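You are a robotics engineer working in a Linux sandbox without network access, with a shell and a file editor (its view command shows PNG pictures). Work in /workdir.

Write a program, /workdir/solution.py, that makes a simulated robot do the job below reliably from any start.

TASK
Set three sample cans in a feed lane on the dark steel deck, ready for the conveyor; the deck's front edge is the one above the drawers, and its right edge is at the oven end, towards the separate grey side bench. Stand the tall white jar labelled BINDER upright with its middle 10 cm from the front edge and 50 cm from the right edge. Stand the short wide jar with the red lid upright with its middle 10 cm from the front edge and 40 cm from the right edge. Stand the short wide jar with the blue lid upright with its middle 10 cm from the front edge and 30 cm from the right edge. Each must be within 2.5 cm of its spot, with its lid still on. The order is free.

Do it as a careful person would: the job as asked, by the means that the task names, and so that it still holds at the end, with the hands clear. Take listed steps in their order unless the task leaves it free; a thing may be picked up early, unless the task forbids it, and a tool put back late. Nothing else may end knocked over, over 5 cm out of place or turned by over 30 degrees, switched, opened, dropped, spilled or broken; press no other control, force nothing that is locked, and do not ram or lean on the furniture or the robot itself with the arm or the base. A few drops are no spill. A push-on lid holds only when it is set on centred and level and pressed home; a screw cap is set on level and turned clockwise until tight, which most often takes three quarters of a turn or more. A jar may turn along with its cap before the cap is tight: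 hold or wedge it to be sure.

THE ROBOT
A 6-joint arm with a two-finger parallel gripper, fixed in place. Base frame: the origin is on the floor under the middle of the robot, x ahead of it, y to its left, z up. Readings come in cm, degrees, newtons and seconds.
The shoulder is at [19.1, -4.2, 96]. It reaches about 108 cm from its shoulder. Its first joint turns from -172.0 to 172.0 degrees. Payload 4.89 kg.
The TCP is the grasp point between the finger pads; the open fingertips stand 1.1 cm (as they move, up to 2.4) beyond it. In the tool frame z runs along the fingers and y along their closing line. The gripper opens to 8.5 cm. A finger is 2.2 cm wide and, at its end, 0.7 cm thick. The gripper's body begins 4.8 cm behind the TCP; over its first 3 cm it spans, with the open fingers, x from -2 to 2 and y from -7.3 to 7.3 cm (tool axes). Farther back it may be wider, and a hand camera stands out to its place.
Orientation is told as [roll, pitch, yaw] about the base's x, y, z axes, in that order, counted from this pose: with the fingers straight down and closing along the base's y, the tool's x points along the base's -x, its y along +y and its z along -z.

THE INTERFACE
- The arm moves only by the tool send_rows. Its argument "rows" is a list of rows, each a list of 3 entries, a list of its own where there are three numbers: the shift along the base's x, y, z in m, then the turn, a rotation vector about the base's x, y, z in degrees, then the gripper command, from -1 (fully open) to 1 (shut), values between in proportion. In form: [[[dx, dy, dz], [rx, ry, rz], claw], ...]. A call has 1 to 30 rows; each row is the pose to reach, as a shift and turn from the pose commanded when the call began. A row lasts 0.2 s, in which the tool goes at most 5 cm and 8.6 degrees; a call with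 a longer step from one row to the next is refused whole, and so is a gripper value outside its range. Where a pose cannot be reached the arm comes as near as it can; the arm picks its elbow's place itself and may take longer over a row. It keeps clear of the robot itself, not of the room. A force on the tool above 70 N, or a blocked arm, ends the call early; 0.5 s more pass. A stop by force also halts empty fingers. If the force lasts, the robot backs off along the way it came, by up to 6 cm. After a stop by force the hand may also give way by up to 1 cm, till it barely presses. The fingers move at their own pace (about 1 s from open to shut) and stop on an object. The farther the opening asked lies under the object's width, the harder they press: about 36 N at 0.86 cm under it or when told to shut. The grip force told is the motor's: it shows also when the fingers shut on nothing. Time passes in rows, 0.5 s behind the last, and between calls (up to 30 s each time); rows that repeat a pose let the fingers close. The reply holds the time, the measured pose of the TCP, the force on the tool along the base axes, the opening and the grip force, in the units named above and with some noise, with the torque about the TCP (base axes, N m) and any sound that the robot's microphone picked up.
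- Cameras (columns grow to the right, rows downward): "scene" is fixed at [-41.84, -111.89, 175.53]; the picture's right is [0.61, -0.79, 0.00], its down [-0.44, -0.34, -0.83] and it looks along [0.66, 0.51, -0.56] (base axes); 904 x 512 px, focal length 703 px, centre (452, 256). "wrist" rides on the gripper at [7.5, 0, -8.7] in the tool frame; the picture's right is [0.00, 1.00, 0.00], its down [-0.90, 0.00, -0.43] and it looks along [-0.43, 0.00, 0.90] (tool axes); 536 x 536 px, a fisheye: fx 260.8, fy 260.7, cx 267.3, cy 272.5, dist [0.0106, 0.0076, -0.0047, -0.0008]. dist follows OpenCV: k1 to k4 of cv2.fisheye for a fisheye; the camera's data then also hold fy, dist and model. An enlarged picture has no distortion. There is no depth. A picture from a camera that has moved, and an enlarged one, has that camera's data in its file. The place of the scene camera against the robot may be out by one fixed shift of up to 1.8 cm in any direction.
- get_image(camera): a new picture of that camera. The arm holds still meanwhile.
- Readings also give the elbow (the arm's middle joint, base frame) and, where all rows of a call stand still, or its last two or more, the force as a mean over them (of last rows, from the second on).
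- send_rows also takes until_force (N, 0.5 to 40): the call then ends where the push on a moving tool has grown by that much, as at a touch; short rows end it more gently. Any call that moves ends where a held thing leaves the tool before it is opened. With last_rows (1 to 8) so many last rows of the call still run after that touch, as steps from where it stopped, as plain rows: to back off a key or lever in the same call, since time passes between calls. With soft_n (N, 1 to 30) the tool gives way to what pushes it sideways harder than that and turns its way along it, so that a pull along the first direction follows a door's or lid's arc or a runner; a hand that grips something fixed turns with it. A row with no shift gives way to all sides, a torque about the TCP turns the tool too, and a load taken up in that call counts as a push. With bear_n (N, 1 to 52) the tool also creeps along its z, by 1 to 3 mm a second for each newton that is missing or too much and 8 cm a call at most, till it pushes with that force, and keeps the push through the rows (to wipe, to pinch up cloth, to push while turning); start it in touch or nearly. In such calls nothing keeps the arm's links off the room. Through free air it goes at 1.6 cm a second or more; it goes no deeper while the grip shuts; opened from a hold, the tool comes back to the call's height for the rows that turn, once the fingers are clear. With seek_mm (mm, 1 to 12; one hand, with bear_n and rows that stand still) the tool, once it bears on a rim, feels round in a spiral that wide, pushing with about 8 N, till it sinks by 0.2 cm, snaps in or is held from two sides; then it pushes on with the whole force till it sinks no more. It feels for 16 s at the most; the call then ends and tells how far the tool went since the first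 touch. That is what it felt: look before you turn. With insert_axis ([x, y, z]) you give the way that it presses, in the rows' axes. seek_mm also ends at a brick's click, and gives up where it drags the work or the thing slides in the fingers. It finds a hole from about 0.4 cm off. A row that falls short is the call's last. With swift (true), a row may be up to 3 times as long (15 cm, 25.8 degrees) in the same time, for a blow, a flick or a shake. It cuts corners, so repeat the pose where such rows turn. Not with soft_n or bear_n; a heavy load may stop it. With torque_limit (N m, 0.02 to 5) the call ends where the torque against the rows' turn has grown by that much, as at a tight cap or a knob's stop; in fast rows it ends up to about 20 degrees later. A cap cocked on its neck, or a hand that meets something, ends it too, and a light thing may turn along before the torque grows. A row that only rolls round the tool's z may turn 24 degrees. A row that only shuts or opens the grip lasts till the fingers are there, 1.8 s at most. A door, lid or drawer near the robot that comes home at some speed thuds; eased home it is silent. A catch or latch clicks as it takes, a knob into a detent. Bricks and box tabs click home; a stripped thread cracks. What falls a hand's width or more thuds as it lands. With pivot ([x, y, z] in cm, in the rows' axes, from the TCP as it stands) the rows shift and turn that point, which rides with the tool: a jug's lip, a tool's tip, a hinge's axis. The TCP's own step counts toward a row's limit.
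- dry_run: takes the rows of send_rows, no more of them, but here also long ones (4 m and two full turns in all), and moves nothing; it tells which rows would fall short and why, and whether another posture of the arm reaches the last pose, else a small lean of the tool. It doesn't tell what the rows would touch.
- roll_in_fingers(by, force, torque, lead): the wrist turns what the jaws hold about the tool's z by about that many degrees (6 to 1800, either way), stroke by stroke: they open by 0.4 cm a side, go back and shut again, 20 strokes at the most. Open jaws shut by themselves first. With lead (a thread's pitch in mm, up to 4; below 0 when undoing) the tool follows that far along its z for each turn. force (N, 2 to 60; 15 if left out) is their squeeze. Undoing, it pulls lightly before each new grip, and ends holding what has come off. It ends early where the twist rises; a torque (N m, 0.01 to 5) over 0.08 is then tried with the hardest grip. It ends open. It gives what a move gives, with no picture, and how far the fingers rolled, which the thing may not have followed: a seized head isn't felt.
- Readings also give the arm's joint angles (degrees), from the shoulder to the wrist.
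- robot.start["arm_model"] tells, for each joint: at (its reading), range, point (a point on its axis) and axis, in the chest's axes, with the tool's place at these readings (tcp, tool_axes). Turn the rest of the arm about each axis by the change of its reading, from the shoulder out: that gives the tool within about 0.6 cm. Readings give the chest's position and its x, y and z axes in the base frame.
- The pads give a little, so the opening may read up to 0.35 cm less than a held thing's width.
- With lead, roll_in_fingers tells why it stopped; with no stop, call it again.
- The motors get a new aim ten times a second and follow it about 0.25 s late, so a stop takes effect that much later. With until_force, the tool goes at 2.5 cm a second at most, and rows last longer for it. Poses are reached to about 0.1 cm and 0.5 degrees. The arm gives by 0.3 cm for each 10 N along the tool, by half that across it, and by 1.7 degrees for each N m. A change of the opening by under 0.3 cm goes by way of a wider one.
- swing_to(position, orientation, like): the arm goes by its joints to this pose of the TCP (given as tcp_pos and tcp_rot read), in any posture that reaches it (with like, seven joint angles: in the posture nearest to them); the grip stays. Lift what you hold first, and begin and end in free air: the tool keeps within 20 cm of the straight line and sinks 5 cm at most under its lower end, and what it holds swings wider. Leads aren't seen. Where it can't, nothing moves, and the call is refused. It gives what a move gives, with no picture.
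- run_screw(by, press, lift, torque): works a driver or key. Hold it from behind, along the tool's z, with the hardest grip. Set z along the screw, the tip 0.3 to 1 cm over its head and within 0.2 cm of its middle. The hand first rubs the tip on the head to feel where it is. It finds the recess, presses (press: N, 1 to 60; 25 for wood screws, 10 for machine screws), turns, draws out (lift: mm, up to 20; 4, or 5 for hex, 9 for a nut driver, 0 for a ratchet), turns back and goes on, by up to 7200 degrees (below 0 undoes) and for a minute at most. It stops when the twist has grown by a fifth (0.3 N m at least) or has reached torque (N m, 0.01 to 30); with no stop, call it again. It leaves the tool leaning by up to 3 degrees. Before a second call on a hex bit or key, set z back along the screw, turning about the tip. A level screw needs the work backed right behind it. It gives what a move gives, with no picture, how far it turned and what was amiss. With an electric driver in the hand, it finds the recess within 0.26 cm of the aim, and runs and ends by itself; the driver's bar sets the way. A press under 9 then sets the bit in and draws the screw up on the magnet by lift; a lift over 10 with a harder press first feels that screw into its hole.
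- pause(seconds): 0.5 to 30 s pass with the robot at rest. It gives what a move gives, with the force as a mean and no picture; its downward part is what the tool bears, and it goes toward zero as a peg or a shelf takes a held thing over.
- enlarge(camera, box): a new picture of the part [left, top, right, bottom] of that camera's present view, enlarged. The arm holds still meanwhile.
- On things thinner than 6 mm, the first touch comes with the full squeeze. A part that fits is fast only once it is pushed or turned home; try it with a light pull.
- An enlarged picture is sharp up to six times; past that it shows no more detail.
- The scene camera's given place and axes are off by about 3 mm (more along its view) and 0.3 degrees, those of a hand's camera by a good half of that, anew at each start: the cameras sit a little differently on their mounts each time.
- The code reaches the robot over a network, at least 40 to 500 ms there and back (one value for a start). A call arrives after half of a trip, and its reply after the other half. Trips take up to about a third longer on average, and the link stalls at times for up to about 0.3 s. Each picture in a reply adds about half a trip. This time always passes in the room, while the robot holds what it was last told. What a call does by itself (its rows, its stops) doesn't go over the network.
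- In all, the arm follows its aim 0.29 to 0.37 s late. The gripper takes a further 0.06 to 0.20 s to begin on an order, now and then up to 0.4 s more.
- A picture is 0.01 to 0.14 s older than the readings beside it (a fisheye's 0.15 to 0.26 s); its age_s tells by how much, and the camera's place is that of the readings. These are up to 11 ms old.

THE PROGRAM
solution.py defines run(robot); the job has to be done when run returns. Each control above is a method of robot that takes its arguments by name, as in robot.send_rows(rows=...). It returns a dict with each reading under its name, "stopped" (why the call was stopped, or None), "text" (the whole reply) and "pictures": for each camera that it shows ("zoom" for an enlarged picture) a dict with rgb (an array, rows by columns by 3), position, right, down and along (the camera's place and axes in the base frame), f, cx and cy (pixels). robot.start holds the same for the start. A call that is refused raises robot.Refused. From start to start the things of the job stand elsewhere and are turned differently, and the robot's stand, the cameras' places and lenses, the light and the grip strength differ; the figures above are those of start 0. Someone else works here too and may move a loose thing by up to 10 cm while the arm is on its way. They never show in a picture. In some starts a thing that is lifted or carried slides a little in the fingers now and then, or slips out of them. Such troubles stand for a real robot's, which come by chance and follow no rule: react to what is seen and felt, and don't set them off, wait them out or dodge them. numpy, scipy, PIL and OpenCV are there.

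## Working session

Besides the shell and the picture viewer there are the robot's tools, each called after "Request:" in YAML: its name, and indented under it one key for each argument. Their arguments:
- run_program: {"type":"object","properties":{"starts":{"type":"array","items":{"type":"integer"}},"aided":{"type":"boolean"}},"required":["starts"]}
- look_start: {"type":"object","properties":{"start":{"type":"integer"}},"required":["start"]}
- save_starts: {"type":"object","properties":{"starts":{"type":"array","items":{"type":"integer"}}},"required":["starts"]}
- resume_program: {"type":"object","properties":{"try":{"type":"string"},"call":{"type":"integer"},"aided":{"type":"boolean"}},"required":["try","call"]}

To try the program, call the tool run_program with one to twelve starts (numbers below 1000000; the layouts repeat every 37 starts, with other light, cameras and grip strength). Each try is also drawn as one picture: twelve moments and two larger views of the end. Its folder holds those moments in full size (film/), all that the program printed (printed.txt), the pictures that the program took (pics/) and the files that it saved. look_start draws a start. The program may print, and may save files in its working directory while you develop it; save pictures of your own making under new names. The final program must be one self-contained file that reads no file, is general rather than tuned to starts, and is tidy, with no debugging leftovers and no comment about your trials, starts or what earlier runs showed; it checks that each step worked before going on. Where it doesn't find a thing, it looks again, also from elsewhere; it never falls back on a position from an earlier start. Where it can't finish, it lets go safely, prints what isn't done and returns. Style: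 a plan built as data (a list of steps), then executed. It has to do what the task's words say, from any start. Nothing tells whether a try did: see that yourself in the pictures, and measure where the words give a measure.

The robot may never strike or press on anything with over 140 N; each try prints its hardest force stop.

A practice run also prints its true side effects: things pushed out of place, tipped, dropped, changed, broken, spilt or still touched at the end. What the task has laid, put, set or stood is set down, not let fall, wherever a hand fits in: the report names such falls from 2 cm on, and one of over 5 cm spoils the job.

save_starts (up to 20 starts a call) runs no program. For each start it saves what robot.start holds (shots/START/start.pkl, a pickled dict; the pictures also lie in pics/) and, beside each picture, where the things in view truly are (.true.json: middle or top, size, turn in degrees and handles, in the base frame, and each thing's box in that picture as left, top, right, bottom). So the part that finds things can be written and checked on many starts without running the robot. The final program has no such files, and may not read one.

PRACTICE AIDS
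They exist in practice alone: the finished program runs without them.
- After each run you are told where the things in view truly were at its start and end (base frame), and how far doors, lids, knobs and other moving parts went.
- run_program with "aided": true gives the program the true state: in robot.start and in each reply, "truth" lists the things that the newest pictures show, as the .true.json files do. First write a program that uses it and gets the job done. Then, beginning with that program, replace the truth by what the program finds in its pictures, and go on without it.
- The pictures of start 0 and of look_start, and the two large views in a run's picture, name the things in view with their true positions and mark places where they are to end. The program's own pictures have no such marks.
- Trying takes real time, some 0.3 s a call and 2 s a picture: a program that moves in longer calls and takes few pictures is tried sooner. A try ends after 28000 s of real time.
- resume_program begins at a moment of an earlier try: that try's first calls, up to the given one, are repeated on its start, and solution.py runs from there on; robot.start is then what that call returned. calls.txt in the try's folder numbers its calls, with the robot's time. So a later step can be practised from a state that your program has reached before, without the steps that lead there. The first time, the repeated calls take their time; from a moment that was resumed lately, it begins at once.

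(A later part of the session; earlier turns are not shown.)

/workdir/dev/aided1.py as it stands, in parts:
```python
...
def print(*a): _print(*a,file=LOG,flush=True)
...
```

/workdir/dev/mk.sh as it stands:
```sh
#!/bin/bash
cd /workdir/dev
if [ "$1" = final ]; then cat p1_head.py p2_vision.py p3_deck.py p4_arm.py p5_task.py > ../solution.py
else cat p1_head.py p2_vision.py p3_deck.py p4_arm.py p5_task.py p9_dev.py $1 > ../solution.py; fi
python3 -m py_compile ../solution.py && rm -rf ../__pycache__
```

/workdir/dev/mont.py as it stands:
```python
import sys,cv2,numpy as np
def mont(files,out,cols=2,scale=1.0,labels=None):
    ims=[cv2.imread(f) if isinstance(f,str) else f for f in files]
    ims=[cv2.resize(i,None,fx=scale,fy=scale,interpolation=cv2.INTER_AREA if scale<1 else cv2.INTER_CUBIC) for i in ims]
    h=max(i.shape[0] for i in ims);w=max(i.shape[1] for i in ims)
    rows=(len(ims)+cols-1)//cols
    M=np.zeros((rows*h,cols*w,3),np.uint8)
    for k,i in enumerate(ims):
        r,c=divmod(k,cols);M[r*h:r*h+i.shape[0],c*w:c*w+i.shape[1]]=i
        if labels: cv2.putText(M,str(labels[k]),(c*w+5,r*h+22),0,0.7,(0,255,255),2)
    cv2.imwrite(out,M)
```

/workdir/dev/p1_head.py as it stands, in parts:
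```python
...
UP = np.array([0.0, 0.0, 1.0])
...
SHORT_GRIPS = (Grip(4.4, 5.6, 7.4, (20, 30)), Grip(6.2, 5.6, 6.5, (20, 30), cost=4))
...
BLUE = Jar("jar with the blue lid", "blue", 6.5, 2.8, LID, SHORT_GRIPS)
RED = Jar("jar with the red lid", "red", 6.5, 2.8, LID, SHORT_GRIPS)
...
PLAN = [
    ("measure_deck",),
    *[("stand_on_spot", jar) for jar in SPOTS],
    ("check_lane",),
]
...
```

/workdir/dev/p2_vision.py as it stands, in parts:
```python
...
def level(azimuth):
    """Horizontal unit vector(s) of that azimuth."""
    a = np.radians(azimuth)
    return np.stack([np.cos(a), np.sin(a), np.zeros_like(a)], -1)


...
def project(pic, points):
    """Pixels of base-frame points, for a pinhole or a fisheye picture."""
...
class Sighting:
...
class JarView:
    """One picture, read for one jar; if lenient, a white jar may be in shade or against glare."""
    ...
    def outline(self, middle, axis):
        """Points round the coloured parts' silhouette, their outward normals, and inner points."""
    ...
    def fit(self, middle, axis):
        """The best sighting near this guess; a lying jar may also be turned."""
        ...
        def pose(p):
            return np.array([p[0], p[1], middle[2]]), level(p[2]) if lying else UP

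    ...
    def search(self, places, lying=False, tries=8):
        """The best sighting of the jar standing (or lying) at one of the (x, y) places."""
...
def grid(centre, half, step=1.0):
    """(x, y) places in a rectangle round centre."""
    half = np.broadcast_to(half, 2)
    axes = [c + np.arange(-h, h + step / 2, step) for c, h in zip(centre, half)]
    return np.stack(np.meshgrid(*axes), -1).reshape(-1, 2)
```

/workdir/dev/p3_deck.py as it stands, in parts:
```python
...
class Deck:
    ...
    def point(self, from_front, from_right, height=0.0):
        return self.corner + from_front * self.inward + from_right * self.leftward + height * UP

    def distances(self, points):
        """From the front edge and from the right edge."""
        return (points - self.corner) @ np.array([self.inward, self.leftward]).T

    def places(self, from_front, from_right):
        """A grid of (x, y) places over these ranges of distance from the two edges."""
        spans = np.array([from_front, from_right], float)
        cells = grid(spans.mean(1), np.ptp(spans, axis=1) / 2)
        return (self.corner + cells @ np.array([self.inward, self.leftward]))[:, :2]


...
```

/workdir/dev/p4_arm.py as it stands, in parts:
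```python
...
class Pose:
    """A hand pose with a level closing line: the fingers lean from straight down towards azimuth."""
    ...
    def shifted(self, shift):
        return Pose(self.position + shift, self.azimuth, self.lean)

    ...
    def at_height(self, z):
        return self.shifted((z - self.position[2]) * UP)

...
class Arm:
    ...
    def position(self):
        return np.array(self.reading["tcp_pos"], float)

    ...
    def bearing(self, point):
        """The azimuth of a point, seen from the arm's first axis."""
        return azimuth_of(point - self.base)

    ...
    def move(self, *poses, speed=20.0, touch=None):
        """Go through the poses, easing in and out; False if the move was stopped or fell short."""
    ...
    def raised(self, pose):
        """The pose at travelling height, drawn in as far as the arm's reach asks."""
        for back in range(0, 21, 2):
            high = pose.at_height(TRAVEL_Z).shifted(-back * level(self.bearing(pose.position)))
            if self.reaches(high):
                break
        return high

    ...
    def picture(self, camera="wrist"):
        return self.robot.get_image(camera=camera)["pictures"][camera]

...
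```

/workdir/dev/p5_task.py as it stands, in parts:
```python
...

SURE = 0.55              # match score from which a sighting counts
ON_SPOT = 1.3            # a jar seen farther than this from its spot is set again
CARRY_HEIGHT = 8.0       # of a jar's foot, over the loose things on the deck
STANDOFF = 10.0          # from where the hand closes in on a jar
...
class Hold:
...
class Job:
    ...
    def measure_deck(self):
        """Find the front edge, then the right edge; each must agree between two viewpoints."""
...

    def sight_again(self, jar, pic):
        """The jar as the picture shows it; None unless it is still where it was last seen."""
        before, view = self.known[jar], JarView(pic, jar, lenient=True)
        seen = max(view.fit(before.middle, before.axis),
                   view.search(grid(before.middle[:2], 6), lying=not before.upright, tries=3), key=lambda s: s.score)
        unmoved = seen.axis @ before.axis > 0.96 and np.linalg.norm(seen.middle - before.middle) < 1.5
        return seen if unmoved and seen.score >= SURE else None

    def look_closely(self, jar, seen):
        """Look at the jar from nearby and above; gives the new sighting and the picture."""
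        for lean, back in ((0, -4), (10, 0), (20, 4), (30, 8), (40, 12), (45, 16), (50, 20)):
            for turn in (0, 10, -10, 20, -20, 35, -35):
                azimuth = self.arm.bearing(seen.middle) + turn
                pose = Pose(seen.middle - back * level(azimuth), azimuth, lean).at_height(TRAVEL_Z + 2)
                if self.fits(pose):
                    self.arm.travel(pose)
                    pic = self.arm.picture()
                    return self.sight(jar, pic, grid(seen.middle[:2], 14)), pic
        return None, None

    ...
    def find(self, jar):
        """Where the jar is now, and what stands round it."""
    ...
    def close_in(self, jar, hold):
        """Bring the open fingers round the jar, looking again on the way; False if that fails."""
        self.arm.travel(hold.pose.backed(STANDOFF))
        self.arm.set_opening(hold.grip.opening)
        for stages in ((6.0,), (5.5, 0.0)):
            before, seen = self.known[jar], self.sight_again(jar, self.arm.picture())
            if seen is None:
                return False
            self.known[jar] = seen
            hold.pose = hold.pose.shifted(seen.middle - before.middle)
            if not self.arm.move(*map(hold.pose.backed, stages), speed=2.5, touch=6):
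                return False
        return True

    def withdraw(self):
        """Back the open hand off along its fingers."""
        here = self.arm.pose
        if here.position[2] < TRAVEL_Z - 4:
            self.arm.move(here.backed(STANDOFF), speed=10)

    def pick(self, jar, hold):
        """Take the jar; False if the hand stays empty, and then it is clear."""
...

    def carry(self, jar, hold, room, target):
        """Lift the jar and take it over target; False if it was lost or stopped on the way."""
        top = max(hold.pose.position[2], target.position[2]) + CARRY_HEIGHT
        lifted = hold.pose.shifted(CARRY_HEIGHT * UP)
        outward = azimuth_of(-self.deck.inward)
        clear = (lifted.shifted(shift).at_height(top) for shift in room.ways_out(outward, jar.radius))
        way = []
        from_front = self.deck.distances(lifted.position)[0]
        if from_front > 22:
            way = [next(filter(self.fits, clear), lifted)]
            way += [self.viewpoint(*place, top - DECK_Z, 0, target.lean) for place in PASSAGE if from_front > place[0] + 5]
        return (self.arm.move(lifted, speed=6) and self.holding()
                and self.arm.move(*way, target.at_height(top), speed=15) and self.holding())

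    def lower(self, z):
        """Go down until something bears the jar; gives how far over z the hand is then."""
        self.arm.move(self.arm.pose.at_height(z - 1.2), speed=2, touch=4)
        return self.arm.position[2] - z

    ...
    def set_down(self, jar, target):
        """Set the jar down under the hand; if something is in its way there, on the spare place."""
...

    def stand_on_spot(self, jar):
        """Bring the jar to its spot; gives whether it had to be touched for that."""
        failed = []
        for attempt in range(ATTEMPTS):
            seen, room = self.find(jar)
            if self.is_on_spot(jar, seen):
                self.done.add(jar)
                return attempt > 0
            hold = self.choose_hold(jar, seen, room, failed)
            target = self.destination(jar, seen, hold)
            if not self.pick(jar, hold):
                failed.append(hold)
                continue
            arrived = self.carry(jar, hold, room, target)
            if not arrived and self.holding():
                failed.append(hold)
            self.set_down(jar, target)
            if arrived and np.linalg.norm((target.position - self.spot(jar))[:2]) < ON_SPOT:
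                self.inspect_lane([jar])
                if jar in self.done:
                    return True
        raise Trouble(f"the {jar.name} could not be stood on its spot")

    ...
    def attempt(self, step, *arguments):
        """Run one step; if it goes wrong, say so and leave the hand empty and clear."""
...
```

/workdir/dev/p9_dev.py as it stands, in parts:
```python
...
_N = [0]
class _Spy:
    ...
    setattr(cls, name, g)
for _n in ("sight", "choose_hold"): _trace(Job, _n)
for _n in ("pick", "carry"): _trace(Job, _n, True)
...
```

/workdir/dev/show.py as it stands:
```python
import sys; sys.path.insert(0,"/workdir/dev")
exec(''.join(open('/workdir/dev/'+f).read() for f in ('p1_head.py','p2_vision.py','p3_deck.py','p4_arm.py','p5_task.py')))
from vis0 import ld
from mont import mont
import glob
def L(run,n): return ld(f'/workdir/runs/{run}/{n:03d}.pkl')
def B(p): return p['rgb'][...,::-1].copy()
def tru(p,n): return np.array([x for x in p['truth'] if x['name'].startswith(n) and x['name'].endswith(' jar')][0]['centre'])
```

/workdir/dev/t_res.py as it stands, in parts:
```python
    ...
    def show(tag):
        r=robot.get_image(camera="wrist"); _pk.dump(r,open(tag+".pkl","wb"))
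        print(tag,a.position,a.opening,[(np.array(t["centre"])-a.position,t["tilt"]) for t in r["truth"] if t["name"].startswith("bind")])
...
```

View /workdir/dev/m0.png

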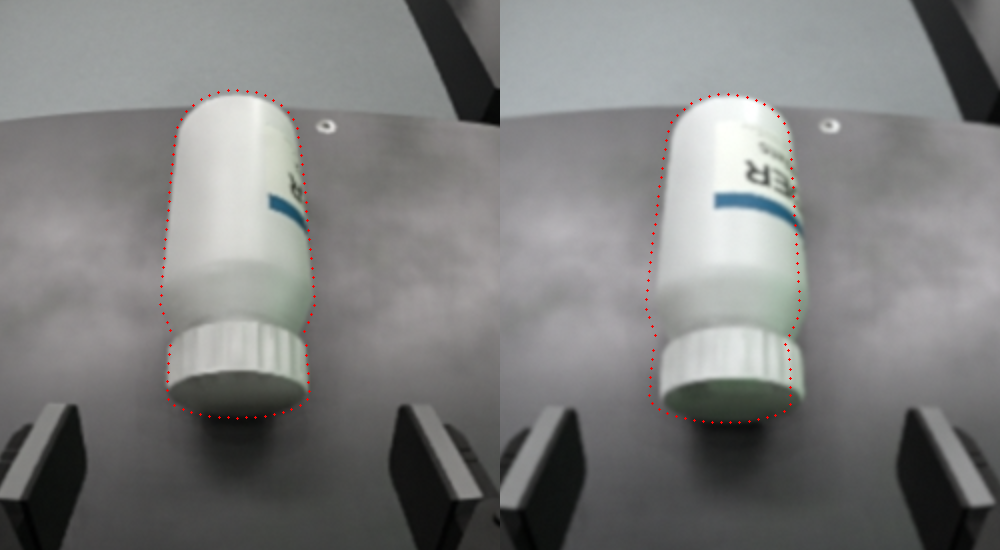

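```bash
cd /workdir/dev; python3 - <<'E'
s=open('p5_task.py').read()
a=s.index("    def sight_again"); b=s.index("    def look_closely")
s=s[:a]+'''    def drift(self, jar, pic):
        """How far sideways the picture shows the jar from where it was last seen; None if it was moved."""
        before, view = self.known[jar], JarView(pic, jar, lenient=True)
        seen = max(view.fit(before.middle, before.axis),
                   view.search(grid(before.middle[:2], 6), lying=not before.upright, tries=3), key=lambda s: s.score)
        shift = seen.middle - before.middle
        if seen.score < STILL_THERE or seen.axis @ before.axis < 0.96 or np.linalg.norm(shift) > 1.8:
            return None
        return shift - (shift @ before.axis) * before.axis

'''+s[b:]
a=s.index("        for stages in ((6.0,)"); b=s.index("    def withdraw")
s=s[:a]+'''        for stages in ((6.0,), (5.5, 0.0)):
            drift = self.drift(jar, self.arm.picture())
            if drift is None or not self.arm.move(*map(hold.pose.shifted(drift).backed, stages), speed=2.5, touch=6):
                return False
        return True

'''+s[b:]
s=s.replace('''SURE = 0.55              # match score from which a sighting counts
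''','''SURE = 0.55              # match score from which a sighting counts
STILL_THERE = 0.42       # match score that confirms an earlier sighting
''')
s=s.replace('''    def carry(self, jar, hold, room, target):
        """Lift the jar and take it over target; False if it was lost or stopped on the way."""
        top = max(hold.pose.position[2], target.position[2]) + CARRY_HEIGHT
        lifted = hold.pose.shifted(CARRY_HEIGHT * UP)
''','''    def carry(self, jar, room, target):
        """Lift the jar and take it over target; False if it was lost or stopped on the way."""
        lifted = self.arm.pose.shifted(CARRY_HEIGHT * UP)
        top = max(lifted.position[2], target.position[2] + CARRY_HEIGHT)
''')
s=s.replace("self.carry(jar, hold, room, target)","self.carry(jar, room, target)")
s=s.replace("self.arm.pose.at_height(z - 1.2)","self.arm.pose.at_height(z - 2.5)")
open('p5_task.py','w').write(s)
E
sed -i 's/for _n in ("sight", "choose_hold")/for _n in ("sight", "choose_hold", "drift")/' p9_dev.py
cat > t_l7.py <<'E'
exec(open('/workdir/dev/show.py').read())
np.set_printoptions(precision=2,suppress=True,linewidth=200)
ims=[]
for a in (('017_start200005', 206), ('017_start200012', 246)):
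    p=L(*a); t=tru(p,'iron'); v=JarView(p,RED); print([x for x in p['truth'] if x['name']=='iron ore jar'])
    s=v.search(grid(t[:2],14),True); print(t,s,v.search(grid(t[:2],14)).score)
    im=cv2.resize(B(p),None,fx=1.5,fy=1.5)
    for q in project(p,v.outline(s.middle,s.axis)[0]): cv2.circle(im,tuple((1.5*q+.5).astype(int).tolist()),1,(0,255,0),-1)
    cv2.circle(im,tuple((1.5*project(p,s.middle)).astype(int).tolist()),3,(0,255,255),-1)
    ims.append(im)
mont(ims,'m0.png')
E
python3 t_l7.py; cat ../runs/017_start200012/calls.txt | sed -n '76,80p;244,247p' | cut -c1-200;  tail -3 ../runs/017_start200005/calls.txt | cut -c1-200
```

```text
[{'name': 'iron ore jar', 'centre': [28.3, -51.1, 82.6], 'size': [5.0, 4.8, 6.2], 'yaw': -63.0, 'tilt': 86, 'foot_top_z': [78.9, 86.2]}]
[ 28.3 -51.1  82.6] Sighting(middle=array([ 28.1, -51.3,  82.8]), axis=array([-0.91, -0.41,  0.  ]), score=0.4277460055443378) 0.0712951318577149
[{'name': 'iron ore jar', 'centre': [33.7, -29.9, 82.6], 'size': [5.0, 4.8, 6.2], 'yaw': -168.0, 'tilt': 86, 'foot_top_z': [79.1, 86.0]}]
[ 33.7 -29.9  82.6] Sighting(middle=array([ 33.6, -29.4,  82.8]), axis=array([-0.24,  0.97,  0.  ]), score=0.629553558433334) 0.087515006659881
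76 168.7 s send_rows
77 168.7 s get_image
78 178.0 s send_rows
79 178.1 s get_image
80 188.1 s send_rows
244 595.2 s send_rows
245 597.5 s send_rows
246 597.5 s get_image
204 565.2 s send_rows
205 567.1 s send_rows
206 567.4 s get_image
```

View /workdir/dev/m0.png

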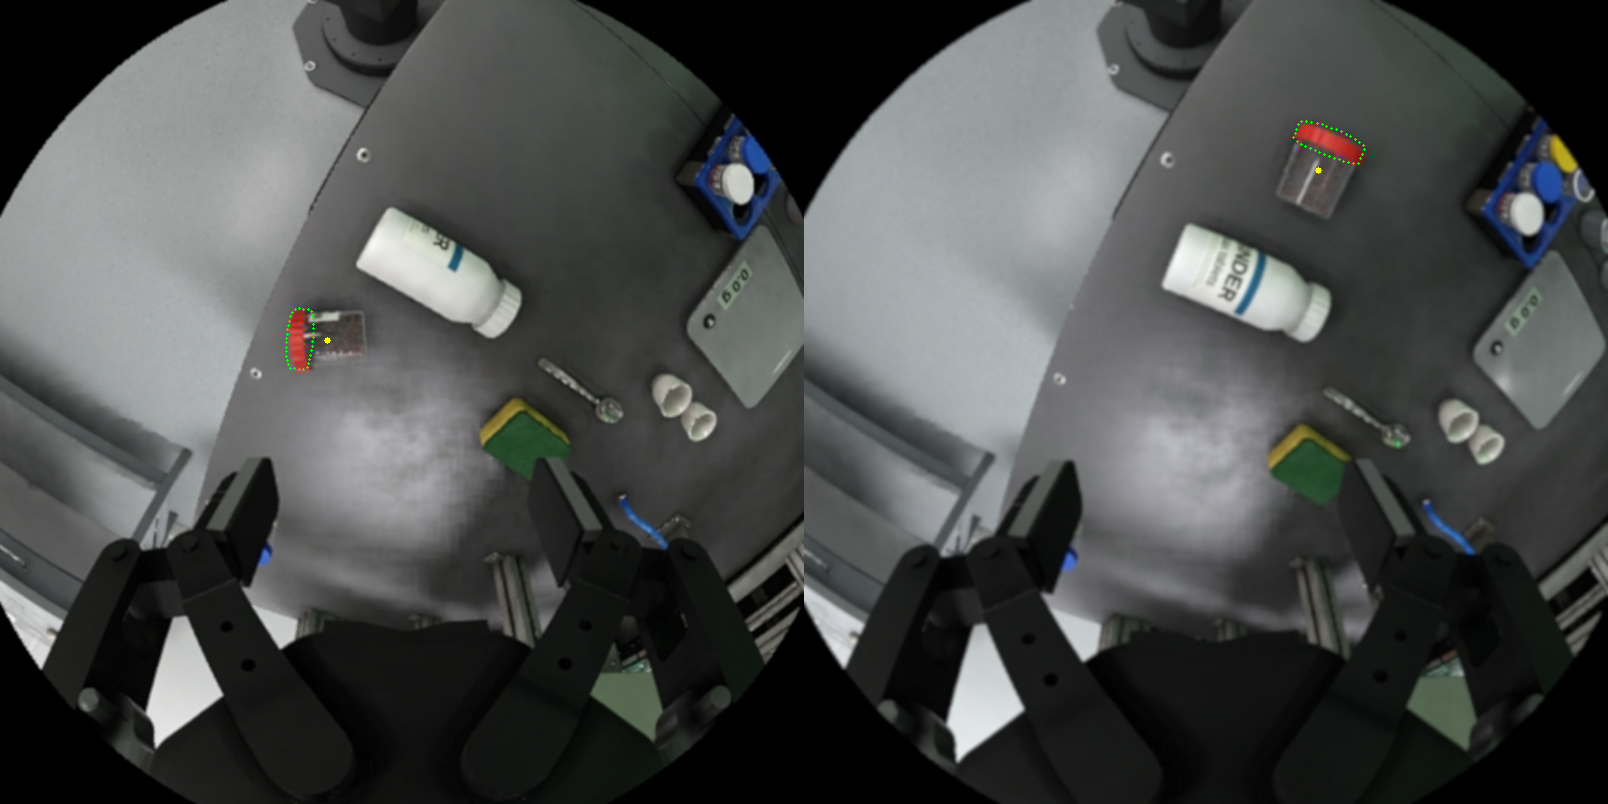

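```bash
cd /workdir/dev; cat > t_l8.py <<'E'
import os; os.environ['OMP_NUM_THREADS']='1'; os.environ['OPENBLAS_NUM_THREADS']='1'
exec(open('/workdir/dev/show.py').read())
import re
from multiprocessing import Pool
cv2.setNumThreads(1)
np.set_printoptions(precision=2,suppress=True,linewidth=200)
items=[]
for d in sorted(glob.glob('/workdir/runs/01[017]_*'))[::2]:
    run=d.split('/')[-1]
    for n in (10,12,28,30,46,63,83):
        if os.path.exists(f'{d}/{n:03d}.pkl'): items+=[(run,n,c) for c in 'br']
def f(a):
    p=L(*a[:2]); jar={'b':BLUE,'r':RED}[a[2]]; v=JarView(p,jar)
    c=np.array(eval(re.search(r'corner=array\((\[.*?\])\)',open(f'/workdir/runs/{a[0]}/log.txt').read())[1]))
    try: t=tru(p,{'b':'lime','r':'iron'}[a[2]])
    except IndexError: t=np.zeros(3)
    pl=Deck(c,level(0.)).places((2,112),(4,165)); pl=pl[np.linalg.norm(pl-t[:2],axis=1)>10]; out=[]
    for ly in (False,True):
        g=v.search(pl,ly); out.append((a,ly,g,g.score if np.linalg.norm((g.middle-t)[:2])>7 else 0,(g.middle-c)[:2]))
    return out
with Pool(2) as P: O=sum(P.map(f,items),[])
ims=[]
for ly in (False,True):
  for c in 'br':
    Q=sorted([o for o in O if o[1]==ly and o[0][2]==c],key=lambda o:-o[3])
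    for a,_,g,sc,uv in Q[:4]:
        print(ly,a,round(sc,2),uv)
    for a,_,g,sc,uv in Q[:2]:
        p=L(*a[:2]); im=B(p)
        for q in project(p,JarView(p,BLUE).outline(g.middle,g.axis)[0])[::2]: cv2.circle(im,tuple(q.astype(int).tolist()),1,(0,255,0),-1)
        ims.append(im)
mont(ims,'/workdir/dev/m0.png',cols=4,scale=0.8)
E
time python3 t_l8.py
cat > t_rec.py <<'E'

def run(robot):
    robot=_Spy(robot)
    J=Job(robot)
    if J.arm.position[2]<100: J.arm.move(J.arm.raised(J.arm.pose))
    for step in PLAN: J.attempt(*step)
    print([j.colour for j in J.done])
E
./mk.sh t_rec.py
```

```text
False ('011_start1022', 10, 'b') 0.4 [28.7 92.3]
False ('011_start1013', 10, 'b') 0.4 [28.6  92.45]
False ('011_start1022', 28, 'b') 0.4 [28.6 92.7]
False ('010_start68', 28, 'b') 0.39 [28.5 99.7]
False ('010_start52', 10, 'r') 0.32 [ 42.6 117. ]
False ('011_start1010', 30, 'r') 0.31 [ 40.2 119.3]
False ('010_start52', 28, 'r') 0.3 [ 42.65 117.15]
False ('011_start1010', 10, 'r') 0.3 [ 42.1 119.5]
True ('010_start68', 63, 'b') 0.64 [55.2 57.5]
True ('011_start1006', 63, 'b') 0.61 [55.61 57.52]
True ('011_start1017', 28, 'b') 0.61 [33.21 95.82]
True ('017_start200005', 63, 'b') 0.59 [54.9 57.4]
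True ('017_start200005', 83, 'r') 0.57 [ 44.15 116.4 ]
True ('011_start1010', 10, 'r') 0.54 [ 33.45 106.25]
True ('011_start1010', 28, 'r') 0.54 [ 33.5 106.5]
True ('011_start1017', 10, 'r') 0.53 [ 33.62 111.17]
real	2m28.013s
user	4m36.374s
sys	0m1.013s
```

Request:
resume_program:
  try: "017_start200012"
  call: 246
  aided: true

```text
start 200012: the program ran to its end; ended at 761 s after 62 calls; force stops 0; side effects: binder jar was dropped, not set down; binder jar was let fall 7 cm into its place; picture: runs/018_start200012/film.png
truly, at the start (base frame, cm): binder jar middle [104.1, 37.6, 86.6], turned -123.0 degrees; front deck strip top [34.0, -30.0, 80.0], turned -90.0 degrees; iron ore jar middle [51.5, -29.0, 83.1], turned -90.0 degrees; limestone jar middle [51.5, -37.5, 83.1], turned -90.0 degrees; vial cap middle [50.1, -19.8, 86.5], turned -90.0 degrees; vial cap middle [50.1, -15.6, 86.5], turned -90.0 degrees; jar lid middle [51.5, -29.0, 85.9], turned -90.0 degrees; vial cap middle [50.1, -11.4, 86.5], turned -90.0 degrees; rejected sample vial middle [50.1, -19.8, 83.5], turned -90.0 degrees; dosed sample vial middle [50.1, -15.6, 83.5], turned -90.0 degrees; vial cap middle [50.1, -7.2, 86.5], turned -90.0 degrees; jar lid middle [51.5, -37.5, 85.9], turned -90.0 degrees; sample vial middle [50.1, -11.4, 83.5], turned -90.0 degrees; small vial rack middle [52.2, -13.5, 82.1], turned -90.0 degrees; blank vial middle [54.3, -11.4, 83.5], turned -90.0 degrees; sample vial middle [50.1, -7.2, 83.5], turned -90.0 degrees
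truly, at the end (base frame, cm): binder jar middle [31.0, -62.7, 86.6], turned 130.0 degrees; front deck strip top [34.0, -30.0, 80.0], turned -90.0 degrees; iron ore jar middle [31.0, -73.9, 83.1], turned -129.0 degrees; limestone jar middle [31.2, -82.9, 83.1], turned -123.0 degrees; jar cap middle [31.0, -62.7, 92.6], turned 130.0 degrees; jar lid middle [31.0, -73.9, 85.9], turned -129.0 degrees; jar lid middle [31.2, -82.9, 85.9], turned -123.0 degrees; sponge middle [53.0, -55.0, 81.6]; sample spoon middle [55.0, -46.5, 80.7], turned 0.0 degrees; oven door middle [63.6, -77.1, 114.4], turned to 0.0 degrees (shut 0.0, open 110.0)
truly, parts that move: bench scale tare button slides from 0 (shut) to 2 (open) mm: -0 at the start, -0 to -0 on the way, -0 at the end; oven door turns from 0 (shut) to 110 (open) degrees: 0 at the start, 0 to 0 on the way, 0 at the end; oven temperature dial turns from 0 (shut) to 270 (open) degrees: 0 at the start, 0 to 0 on the way, 0 at the end; oven switch turns from 0 (shut) to 60 (open) degrees: 0 at the start, 0 to 0 on the way, 0 at the end; cup drawer slides from 0 (shut) to 400 (open) mm: 0 at the start, 0 to 0 on the way, 0 at the end; flux cupboard door turns from 0 (shut) to 110 (open) degrees: 0 at the start, 0 to 0 on the way, 0 at the end; emergency stop button slides from 0 (shut) to 8 (open) mm: 0 at the start, 0 to 0 on the way, 0 at the end; front mixer button slides from 0 (shut) to 4 (open) mm: -0 at the start, -0 to -0 on the way, -0 at the end
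deck [  21.05 -112.64] yaw -0.04
['blue', 'red', 'white']
```

```bash
cd /workdir/dev; sed 's/Hold(grip=Grip(height=/H /; s/width.*cost=0.0), pose=Pose(position=array//; s/stopped in row.*/STOP/' ../runs/018_start200012/log.txt | cut -c1-200 | tail -75
```

```text
13 send_rows 15 t 619.3 [42.09, -30.61, 108.05] [0.0, -7.8, -45.4] F [-1.0, -0.4, 0.7] w 8.5 0.0  
14 get_image {'camera': 'wrist'} [('bind', [36.2, -66.3, 82.9], 90), ('iron', [31.0, -73.9, 83.1], 0), ('lime', [31.2, -82.9, 83.1], 0)]
    sight blue -> Sighting(middle=array([ 31.22, -82.3 ,  83.25]), axis=array([0., 0., 1.]), score=0.8446497813877628)
15 send_rows 16 t 624.1 [31.23, -82.38, 105.86] [0.1, -10.0, -73.0] F [0.9, 0.1, 0.5] w 8.5 0.1  
16 get_image {'camera': 'wrist'} [('bind', [36.2, -66.3, 82.9], 90), ('iron', [31.0, -73.9, 83.1], 0), ('lime', [31.2, -82.9, 83.1], 0)]
    sight blue -> Sighting(middle=array([ 31.22, -82.6 ,  83.25]), axis=array([0., 0., 1.]), score=0.8172768115997314)
17 send_rows 16 t 628.4 [42.19, -30.45, 108.02] [0.0, -8.2, -45.3] F [0.0, -0.2, -0.2] w 8.5 0.0  
18 get_image {'camera': 'wrist'} [('bind', [36.2, -66.3, 82.9], 90), ('iron', [31.0, -73.9, 83.1], 0), ('lime', [31.2, -82.9, 83.1], 0)]
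    sight red -> Sighting(middle=array([ 30.92, -73.75,  83.25]), axis=array([0., 0., 1.]), score=0.9035461783409119)
19 send_rows 15 t 632.9 [32.27, -77.61, 105.98] [0.0, 0.1, -71.0] F [-0.2, -0.1, 0.4] w 8.5 0.0  
20 get_image {'camera': 'wrist'} [('bind', [36.2, -66.3, 82.9], 90), ('iron', [31.0, -73.9, 83.1], 0), ('lime', [31.2, -82.9, 83.1], 0)]
    sight red -> Sighting(middle=array([ 31.02, -73.65,  83.25]), axis=array([0., 0., 1.]), score=0.8641402900218964)
21 send_rows 27 t 639.4 [77.05, 9.28, 113.04] [0.2, -36.2, 7.0] F [0.2, -0.5, -0.2] w 8.5 0.0  
22 get_image {'camera': 'wrist'} [('bind', [36.2, -66.3, 82.9], 90), ('iron', [31.0, -73.9, 83.1], 0), ('lime', [31.2, -82.9, 83.1], 0)]
    sight white -> None
23 send_rows 7 t 646.8 [76.94, -10.63, 113.1] [0.1, -35.7, -8.3] F [0.2, -0.5, 0.2] w 8.5 0.1  
24 get_image {'camera': 'wrist'} [('bind', [36.2, -66.3, 82.9], 90), ('iron', [31.0, -73.9, 83.1], 0), ('lime', [31.2, -82.9, 83.1], 0)]
    sight white -> None
25 send_rows 11 t 656.0 [77.24, 23.35, 112.76] [-0.2, -35.9, 23.2] F [-0.2, 0.3, 0.4] w 8.5 0.1  
26 get_image {'camera': 'wrist'} [('bind', [36.2, -66.3, 82.9], 90), ('iron', [31.0, -73.9, 83.1], 0), ('lime', [31.2, -82.9, 83.1], 0)]
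    sight white -> None
27 send_rows 10 t 665.2 [57.11, -0.49, 114.14] [0.0, -5.5, -0.7] F [-0.5, -0.2, 0.7] w 8.5 0.0  
28 get_image {'camera': 'wrist'} [('bind', [36.2, -66.3, 82.9], 90), ('iron', [31.0, -73.9, 83.1], 0), ('lime', [31.2, -82.9, 83.1], 0)]
    sight white -> None
29 send_rows 11 t 674.2 [42.22, -30.81, 108.07] [-0.1, -7.8, -45.2] F [0.3, 0.1, -1.1] w 8.5 0.1  
30 get_image {'camera': 'wrist'} [('bind', [36.2, -66.3, 82.9], 90), ('iron', [31.0, -73.9, 83.1], 0), ('lime', [31.2, -82.9, 83.1], 0)]
    sight white -> Sighting(middle=array([ 36.13, -66.5 ,  83.  ]), axis=array([ 0.28, -0.96,  0.  ]), score=0.8596784505387987)
31 send_rows 12 t 683.8 [37.64, -70.12, 105.8] [0.1, 0.1, -65.9] F [0.2, -0.8, -0.2] w 8.5 0.0  
32 get_image {'camera': 'wrist'} [('bind', [36.2, -66.3, 82.9], 90), ('iron', [31.0, -73.9, 83.1], 0), ('lime', [31.2, -82.9, 83.1], 0)]
    sight white -> Sighting(middle=array([ 36.23, -66.35,  83.  ]), axis=array([ 0.28, -0.96,  0.  ]), score=0.8126401345541836)
    choose_hold white -> H 9.8, ([ 37.07, -69.28,  83.  ]), azimuth=np.float64(-74.00000000000001), lean=35), cost=np.float64(33.532260318322415))
33 send_rows 11 t 689.8 [35.66, -63.8, 91.31] [-0.2, -35.0, -74.0] F [0.1, -0.4, -0.4] w 8.5 0.0  
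34 send_rows 3 t 691.2 [35.68, -63.78, 91.33] [-0.2, -35.0, -74.0] F [0.7, -0.3, 0.5] w 7.82 0.2  
35 get_image {'camera': 'wrist'} [('bind', [36.2, -66.3, 82.9], 90), ('iron', [31.0, -73.9, 83.1], 0), ('lime', [31.2, -82.9, 83.1], 0)]
    drift white -> [0.18 0.05 0.  ]
36 send_rows 9 t 694.5 [36.19, -65.89, 87.88] [-0.2, -35.0, -74.0] F [-0.3, 1.0, -0.2] w 7.82 0.1  
37 get_image {'camera': 'wrist'} [('bind', [36.2, -66.3, 82.9], 90), ('iron', [31.0, -73.9, 83.1], 0), ('lime', [31.2, -82.9, 83.1], 0)]
    drift white -> [0.21 0.06 0.  ]
38 send_rows 13 t 698.4 [37.24, -69.3, 83.01] [0.5, -35.0, -74.0] F [0.5, -0.8, -0.1] w 7.82 0.1  
39 send_rows 3 t 700.3 [37.2, -69.23, 83.02] [0.5, -35.0, -74.1] F [0.9, 0.5, 0.5] w 5.91 24.7  
    pick white -> True
40 send_rows 9 t 702.8 [37.31, -69.24, 91.02] [-0.3, -35.0, -73.6] F [-0.7, -0.3, -0.6] w 5.91 24.9  
41 send_rows 13 t 706.1 [37.03, -40.69, 90.94] [0.1, -34.8, -0.1] F [-0.5, -0.5, -0.3] w 5.91 25.0  
    carry white -> True
42 send_rows 27 t 711.3 [37.03, -40.68, 82.96] [0.2, -34.8, -0.2] F [-0.4, -0.3, -0.3] w 5.91 24.4 STOP
43 send_rows 3 t 713.0 [37.04, -40.68, 82.97] [0.2, -34.8, -0.2] F [-0.2, 0.0, -0.4] w 8.21 0.0  
44 send_rows 8 t 715.3 [31.38, -40.72, 91.26] [-0.2, -35.2, 0.0] F [-0.3, -0.9, -0.6] w 8.21 0.1  
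45 send_rows 15 t 719.0 [39.41, -43.79, 105.99] [0.1, 0.3, -52.7] F [-0.1, 0.7, -0.7] w 8.21 0.1  
46 get_image {'camera': 'wrist'} [('bind', [33.8, -40.7, 82.9], 90), ('iron', [31.0, -73.9, 83.1], 0), ('lime', [31.2, -82.9, 83.1], 0)]
    sight white -> Sighting(middle=array([ 34.03, -40.43,  83.  ]), axis=array([1.  , 0.01, 0.  ]), score=0.8822053240137563)
    choose_hold white -> H 9.8, ([ 37.08, -40.39,  83.  ]), azimuth=np.float64(0.75), lean=-50), cost=0.0)
47 send_rows 17 t 726.5 [44.69, -40.27, 89.48] [0.1, 49.9, 0.8] F [0.4, 0.8, -0.8] w 8.21 0.0  
48 send_rows 3 t 728.6 [44.68, -40.27, 89.47] [0.2, 49.8, 0.8] F [-0.4, -0.1, -0.2] w 7.78 0.2  
49 get_image {'camera': 'wrist'} [('bind', [33.8, -40.7, 82.9], 90), ('iron', [31.0, -73.9, 83.1], 0), ('lime', [31.2, -82.9, 83.1], 0)]
    drift white -> [ 0.   -0.09  0.  ]
50 send_rows 8 t 731.9 [41.83, -40.45, 86.9] [0.2, 49.8, 0.8] F [0.3, -0.3, 0.3] w 7.78 0.0  
51 get_image {'camera': 'wrist'} [('bind', [33.8, -40.7, 82.9], 90), ('iron', [31.0, -73.9, 83.1], 0), ('lime', [31.2, -82.9, 83.1], 0)]
    drift white -> [ 0.   -0.09  0.  ]
52 send_rows 13 t 736.3 [37.08, -40.46, 82.87] [-0.4, 50.2, 0.8] F [0.8, 0.1, -0.3] w 7.78 0.0  
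53 send_rows 3 t 738.0 [37.1, -40.45, 82.89] [-0.4, 50.2, 0.8] F [-0.2, 0.3, -0.1] w 5.97 24.6  
    pick white -> True
54 send_rows 9 t 740.5 [36.94, -40.49, 91.04] [0.0, 50.3, 0.7] F [0.4, 0.2, 0.1] w 5.97 24.7  
55 send_rows 19 t 745.0 [31.26, -62.66, 97.64] [-0.4, -40.0, -67.8] F [-0.9, 0.0, -0.8] w 5.97 24.6  
    carry white -> True
56 send_rows 26 t 749.9 [31.13, -62.61, 89.95] [-0.4, -39.9, -67.7] F [0.2, -0.1, 0.1] w 5.97 24.7 STOP
57 send_rows 3 t 751.5 [31.13, -62.61, 89.95] [-0.4, -39.9, -67.7] F [0.0, 0.0, 0.7] w 8.29 0.1  
58 send_rows 8 t 753.8 [28.65, -56.75, 97.65] [0.5, -40.2, -68.3] F [-0.4, -0.1, 0.3] w 8.29 0.1  
59 send_rows 12 t 756.9 [25.14, -59.58, 105.01] [-0.1, -11.9, -17.3] F [0.4, -0.3, 0.7] w 8.29 0.0  
60 get_image {'camera': 'wrist'} [('bind', [31.0, -62.7, 86.6], 0), ('iron', [31.0, -73.9, 83.1], 0), ('lime', [31.2, -82.9, 83.1], 0)]
    sight white -> Sighting(middle=array([ 30.73, -62.35,  86.75]), axis=array([0., 0., 1.]), score=0.69290762808237)
61 send_rows 3 t 761.0 [25.09, -59.66, 105.02] [-0.1, -11.9, -17.3] F [-0.2, 0.3, -0.2] w 8.29 0.0  
62 get_image {'camera': 'wrist'} [('bind', [31.0, -62.7, 86.6], 0), ('iron', [31.0, -73.9, 83.1], 0), ('lime', [31.2, -82.9, 83.1], 0)]
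    sight blue -> Sighting(middle=array([ 31.12, -82.7 ,  83.25]), axis=array([0., 0., 1.]), score=0.8550653755664825)
    sight red -> Sighting(middle=array([ 30.83, -73.85,  83.25]), axis=array([0., 0., 1.]), score=0.6664809309127655)
    sight white -> Sighting(middle=array([ 30.88, -62.4 ,  86.75]), axis=array([0., 0., 1.]), score=0.7039672857898189)
```

View /workdir/dev/m0.png

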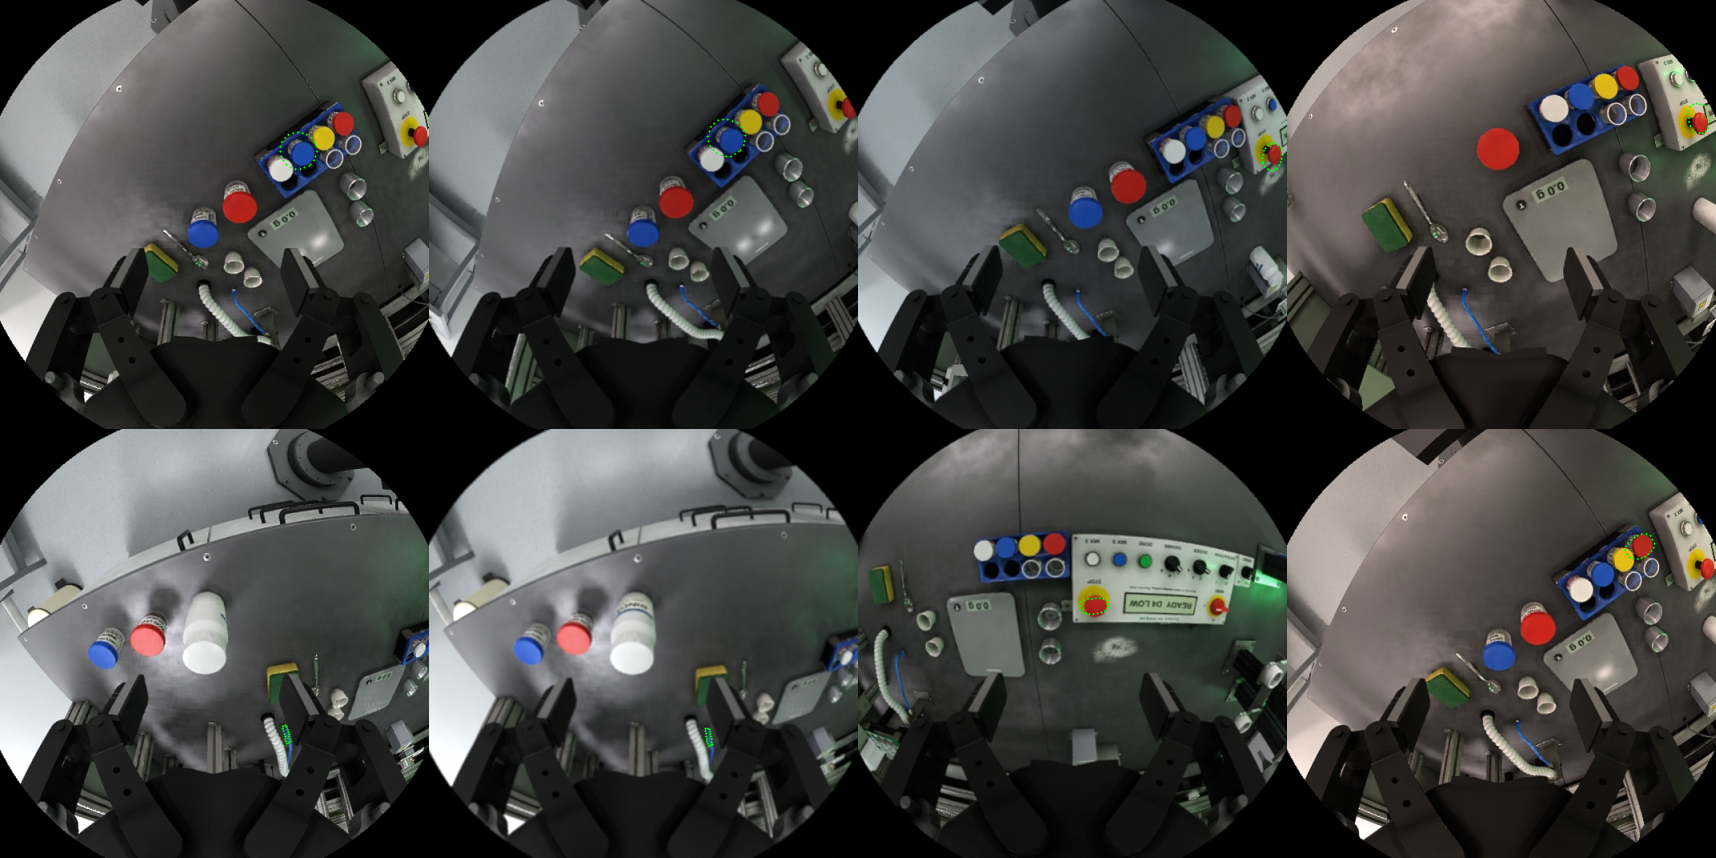

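```bash
cd /workdir/dev; cat > t_lay.py <<'E'

def run(robot):
    robot=_Spy(robot)
    J=Job(robot); a=J.arm
    J.measure_deck()
    def probe(jar,u,v):
        m=J.deck.point(u,v,3); s,pic=J.look_closely(jar,Sighting(m,UP,0))
        if pic is None: return 'none'
        pl=grid(m[:2],14); 
        for j in (RED,BLUE):
            if j in J.known: pl=pl[np.linalg.norm(pl-J.known[j].middle[:2],axis=1)>6]
        g=JarView(pic,jar).search(pl,True); return round(g.score,2),J.deck.distances(g.middle).round().tolist()
    for jar in (BLUE,RED): J.attempt("stand_on_spot",jar)
    print('false',[probe(*x) for x in ((BLUE,55,57),(BLUE,33,96),(BLUE,30,102),(RED,43,117),(RED,33,106),(RED,33,140))])
    for jar,u,v,az in ((RED,16,62,-20),(BLUE,14,80,-110),(RED,18,100,70)):
        seen,room=J.find(jar); g=SHORT_GRIPS[0]
        p=Pose(seen.middle*[1,1,0]+(80+g.height)*UP,a.bearing(seen.middle)+(0 if jar is RED else 25),40)
        if not J.pick(jar,Hold(g,p,0)): print('no pick'); continue
        q=Pose(J.deck.point(u,v,2.8),az,-50)
        a.move(p.shifted(10*UP),speed=8); ok=a.move(q.shifted(12*UP),speed=15); J.set_down(jar,q)
        J.done.discard(jar)
        J.attempt("stand_on_spot",jar); print(jar.colour,ok,jar in J.done,_N[0])
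E
./mk.sh t_lay.py
```

```text
(no output)
```

Request:
run_program:
  starts: [200003,200008]
  aided: true

```text
start 200003: the program ran to its end; ended at 410 s after 169 calls; force stops 0; side effects: none; picture: runs/019_start200003/film.png
truly, at the start (base frame, cm): binder jar middle [108.9, 10.5, 86.6], turned 167.0 degrees; front deck strip top [34.0, -30.0, 80.0], turned -90.0 degrees; iron ore jar middle [51.5, -27.0, 83.1], turned -90.0 degrees; limestone jar middle [51.5, -35.5, 83.1], turned -90.0 degrees; jar lid middle [51.5, -27.0, 85.9], turned -90.0 degrees; jar lid middle [51.5, -35.5, 85.9], turned -90.0 degrees; vial cap middle [50.1, -17.8, 86.5], turned -90.0 degrees; bench scale tare button middle [61.9, -28.5, 81.9], slid to -0.0 (shut 0.0, open 0.2); vial cap middle [50.1, -13.6, 86.5], turned -90.0 degrees; rejected sample vial middle [50.1, -17.8, 83.5], turned -90.0 degrees; porcelain crucible middle [64.0, -38.0, 82.0], turned -90.0 degrees; dosed sample vial middle [50.1, -13.6, 83.5], turned -90.0 degrees; vial cap middle [50.1, -9.4, 86.5], turned -90.0 degrees; sample spoon middle [55.0, -44.5, 80.7], turned 0.0 degrees; bench scale middle [70.5, -23.0, 80.9], turned -90.0 degrees; small vial rack middle [52.2, -11.5, 82.1], turned -90.0 degrees
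truly, at the end (base frame, cm): binder jar middle [108.9, 10.5, 86.6], turned 167.0 degrees; front deck strip top [34.0, -30.0, 80.0], turned -90.0 degrees; iron ore jar middle [30.9, -72.9, 83.1], turned -136.0 degrees; limestone jar middle [31.0, -82.9, 83.1], turned -145.0 degrees; jar lid middle [30.9, -72.9, 85.9], turned -136.0 degrees; jar lid middle [31.0, -82.9, 85.9], turned -145.0 degrees; sponge middle [53.0, -53.0, 81.6]; sample spoon middle [55.0, -44.5, 80.7], turned 0.0 degrees; oven door middle [63.6, -77.1, 114.4], turned to 0.0 degrees (shut 0.0, open 110.0)
truly, parts that move: bench scale tare button slides from 0 (shut) to 2 (open) mm: -0 at the start, -0 to -0 on the way, -0 at the end; oven door turns from 0 (shut) to 110 (open) degrees: 0 at the start, 0 to 0 on the way, 0 at the end; oven temperature dial turns from 0 (shut) to 270 (open) degrees: 0 at the start, 0 to 0 on the way, 0 at the end; oven switch turns from 0 (shut) to 60 (open) degrees: 0 at the start, 0 to 0 on the way, 0 at the end; cup drawer slides from 0 (shut) to 400 (open) mm: 0 at the start, 0 to 0 on the way, 0 at the end; flux cupboard door turns from 0 (shut) to 110 (open) degrees: 0 at the start, 0 to 0 on the way, 0 at the end; emergency stop button slides from 0 (shut) to 8 (open) mm: 0 at the start, 0 to 0 on the way, 0 at the end; rear mixer button slides from 0 (shut) to 4 (open) mm: -0 at the start, -0 to -0 on the way, -0 at the end
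deck [  20.92 -112.83] yaw -0.05
false [(0.38, [67.0, 61.0]), (0.53, [30.0, 100.0]), (0.51, [30.0, 99.0]), (0.44, [29.0, 109.0]), (0.63, [44.0, 119.0]), (0.52, [43.0, 146.0])]
! pick red call 77
red True True 107
blue True True 138
red True True 169

start 200008: the program ran to its end; ended at 435 s after 169 calls; force stops 0; side effects: none; picture: runs/019_start200008/film.png
truly, at the start (base frame, cm): binder jar middle [107.9, 19.5, 86.6], turned -98.0 degrees; front deck strip top [39.0, -30.0, 80.0], turned -90.0 degrees; iron ore jar middle [56.5, -33.6, 83.1], turned -90.0 degrees; limestone jar middle [56.5, -42.1, 83.1], turned -90.0 degrees
truly, at the end (base frame, cm): binder jar middle [107.9, 19.5, 86.6], turned -98.0 degrees; front deck strip top [39.0, -30.0, 80.0], turned -90.0 degrees; iron ore jar middle [36.0, -73.5, 83.1], turned -132.0 degrees; limestone jar middle [36.1, -83.4, 83.1], turned -145.0 degrees; jar lid middle [36.0, -73.5, 85.9], turned -132.0 degrees; jar lid middle [36.1, -83.4, 85.9], turned -145.0 degrees; sponge middle [58.0, -59.6, 81.6]; sample spoon middle [60.0, -51.1, 80.7], turned 0.0 degrees; oven door middle [68.6, -77.1, 114.4], turned to 0.0 degrees (shut 0.0, open 110.0)
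truly, parts that move: oven door turns from 0 (shut) to 110 (open) degrees: 0 at the start, 0 to 0 on the way, 0 at the end; oven temperature dial turns from 0 (shut) to 270 (open) degrees: 0 at the start, 0 to 0 on the way, 0 at the end; oven switch turns from 0 (shut) to 60 (open) degrees: 0 at the start, 0 to 0 on the way, 0 at the end; bench scale tare button slides from 0 (shut) to 2 (open) mm: -0 at the start, -0 to -0 on the way, -0 at the end; flux cupboard door turns from 0 (shut) to 110 (open) degrees: 0 at the start, 0 to 0 on the way, 0 at the end; cup drawer slides from 0 (shut) to 400 (open) mm: 0 at the start, 0 to 0 on the way, 0 at the end; emergency stop button slides from 0 (shut) to 8 (open) mm: 0 at the start, 0 to 0 on the way, 0 at the end; rear mixer button slides from 0 (shut) to 4 (open) mm: -0 at the start, -0 to -0 on the way, -0 at the end
deck [  25.81 -113.18] yaw -0.19
false [(0.41, [64.0, 57.0]), (0.49, [30.0, 92.0]), (0.44, [31.0, 90.0]), (0.31, [44.0, 117.0]), (0.64, [44.0, 120.0]), (0.53, [42.0, 144.0])]
! pick red call 77
red True True 107
blue True True 138
red True True 169
```

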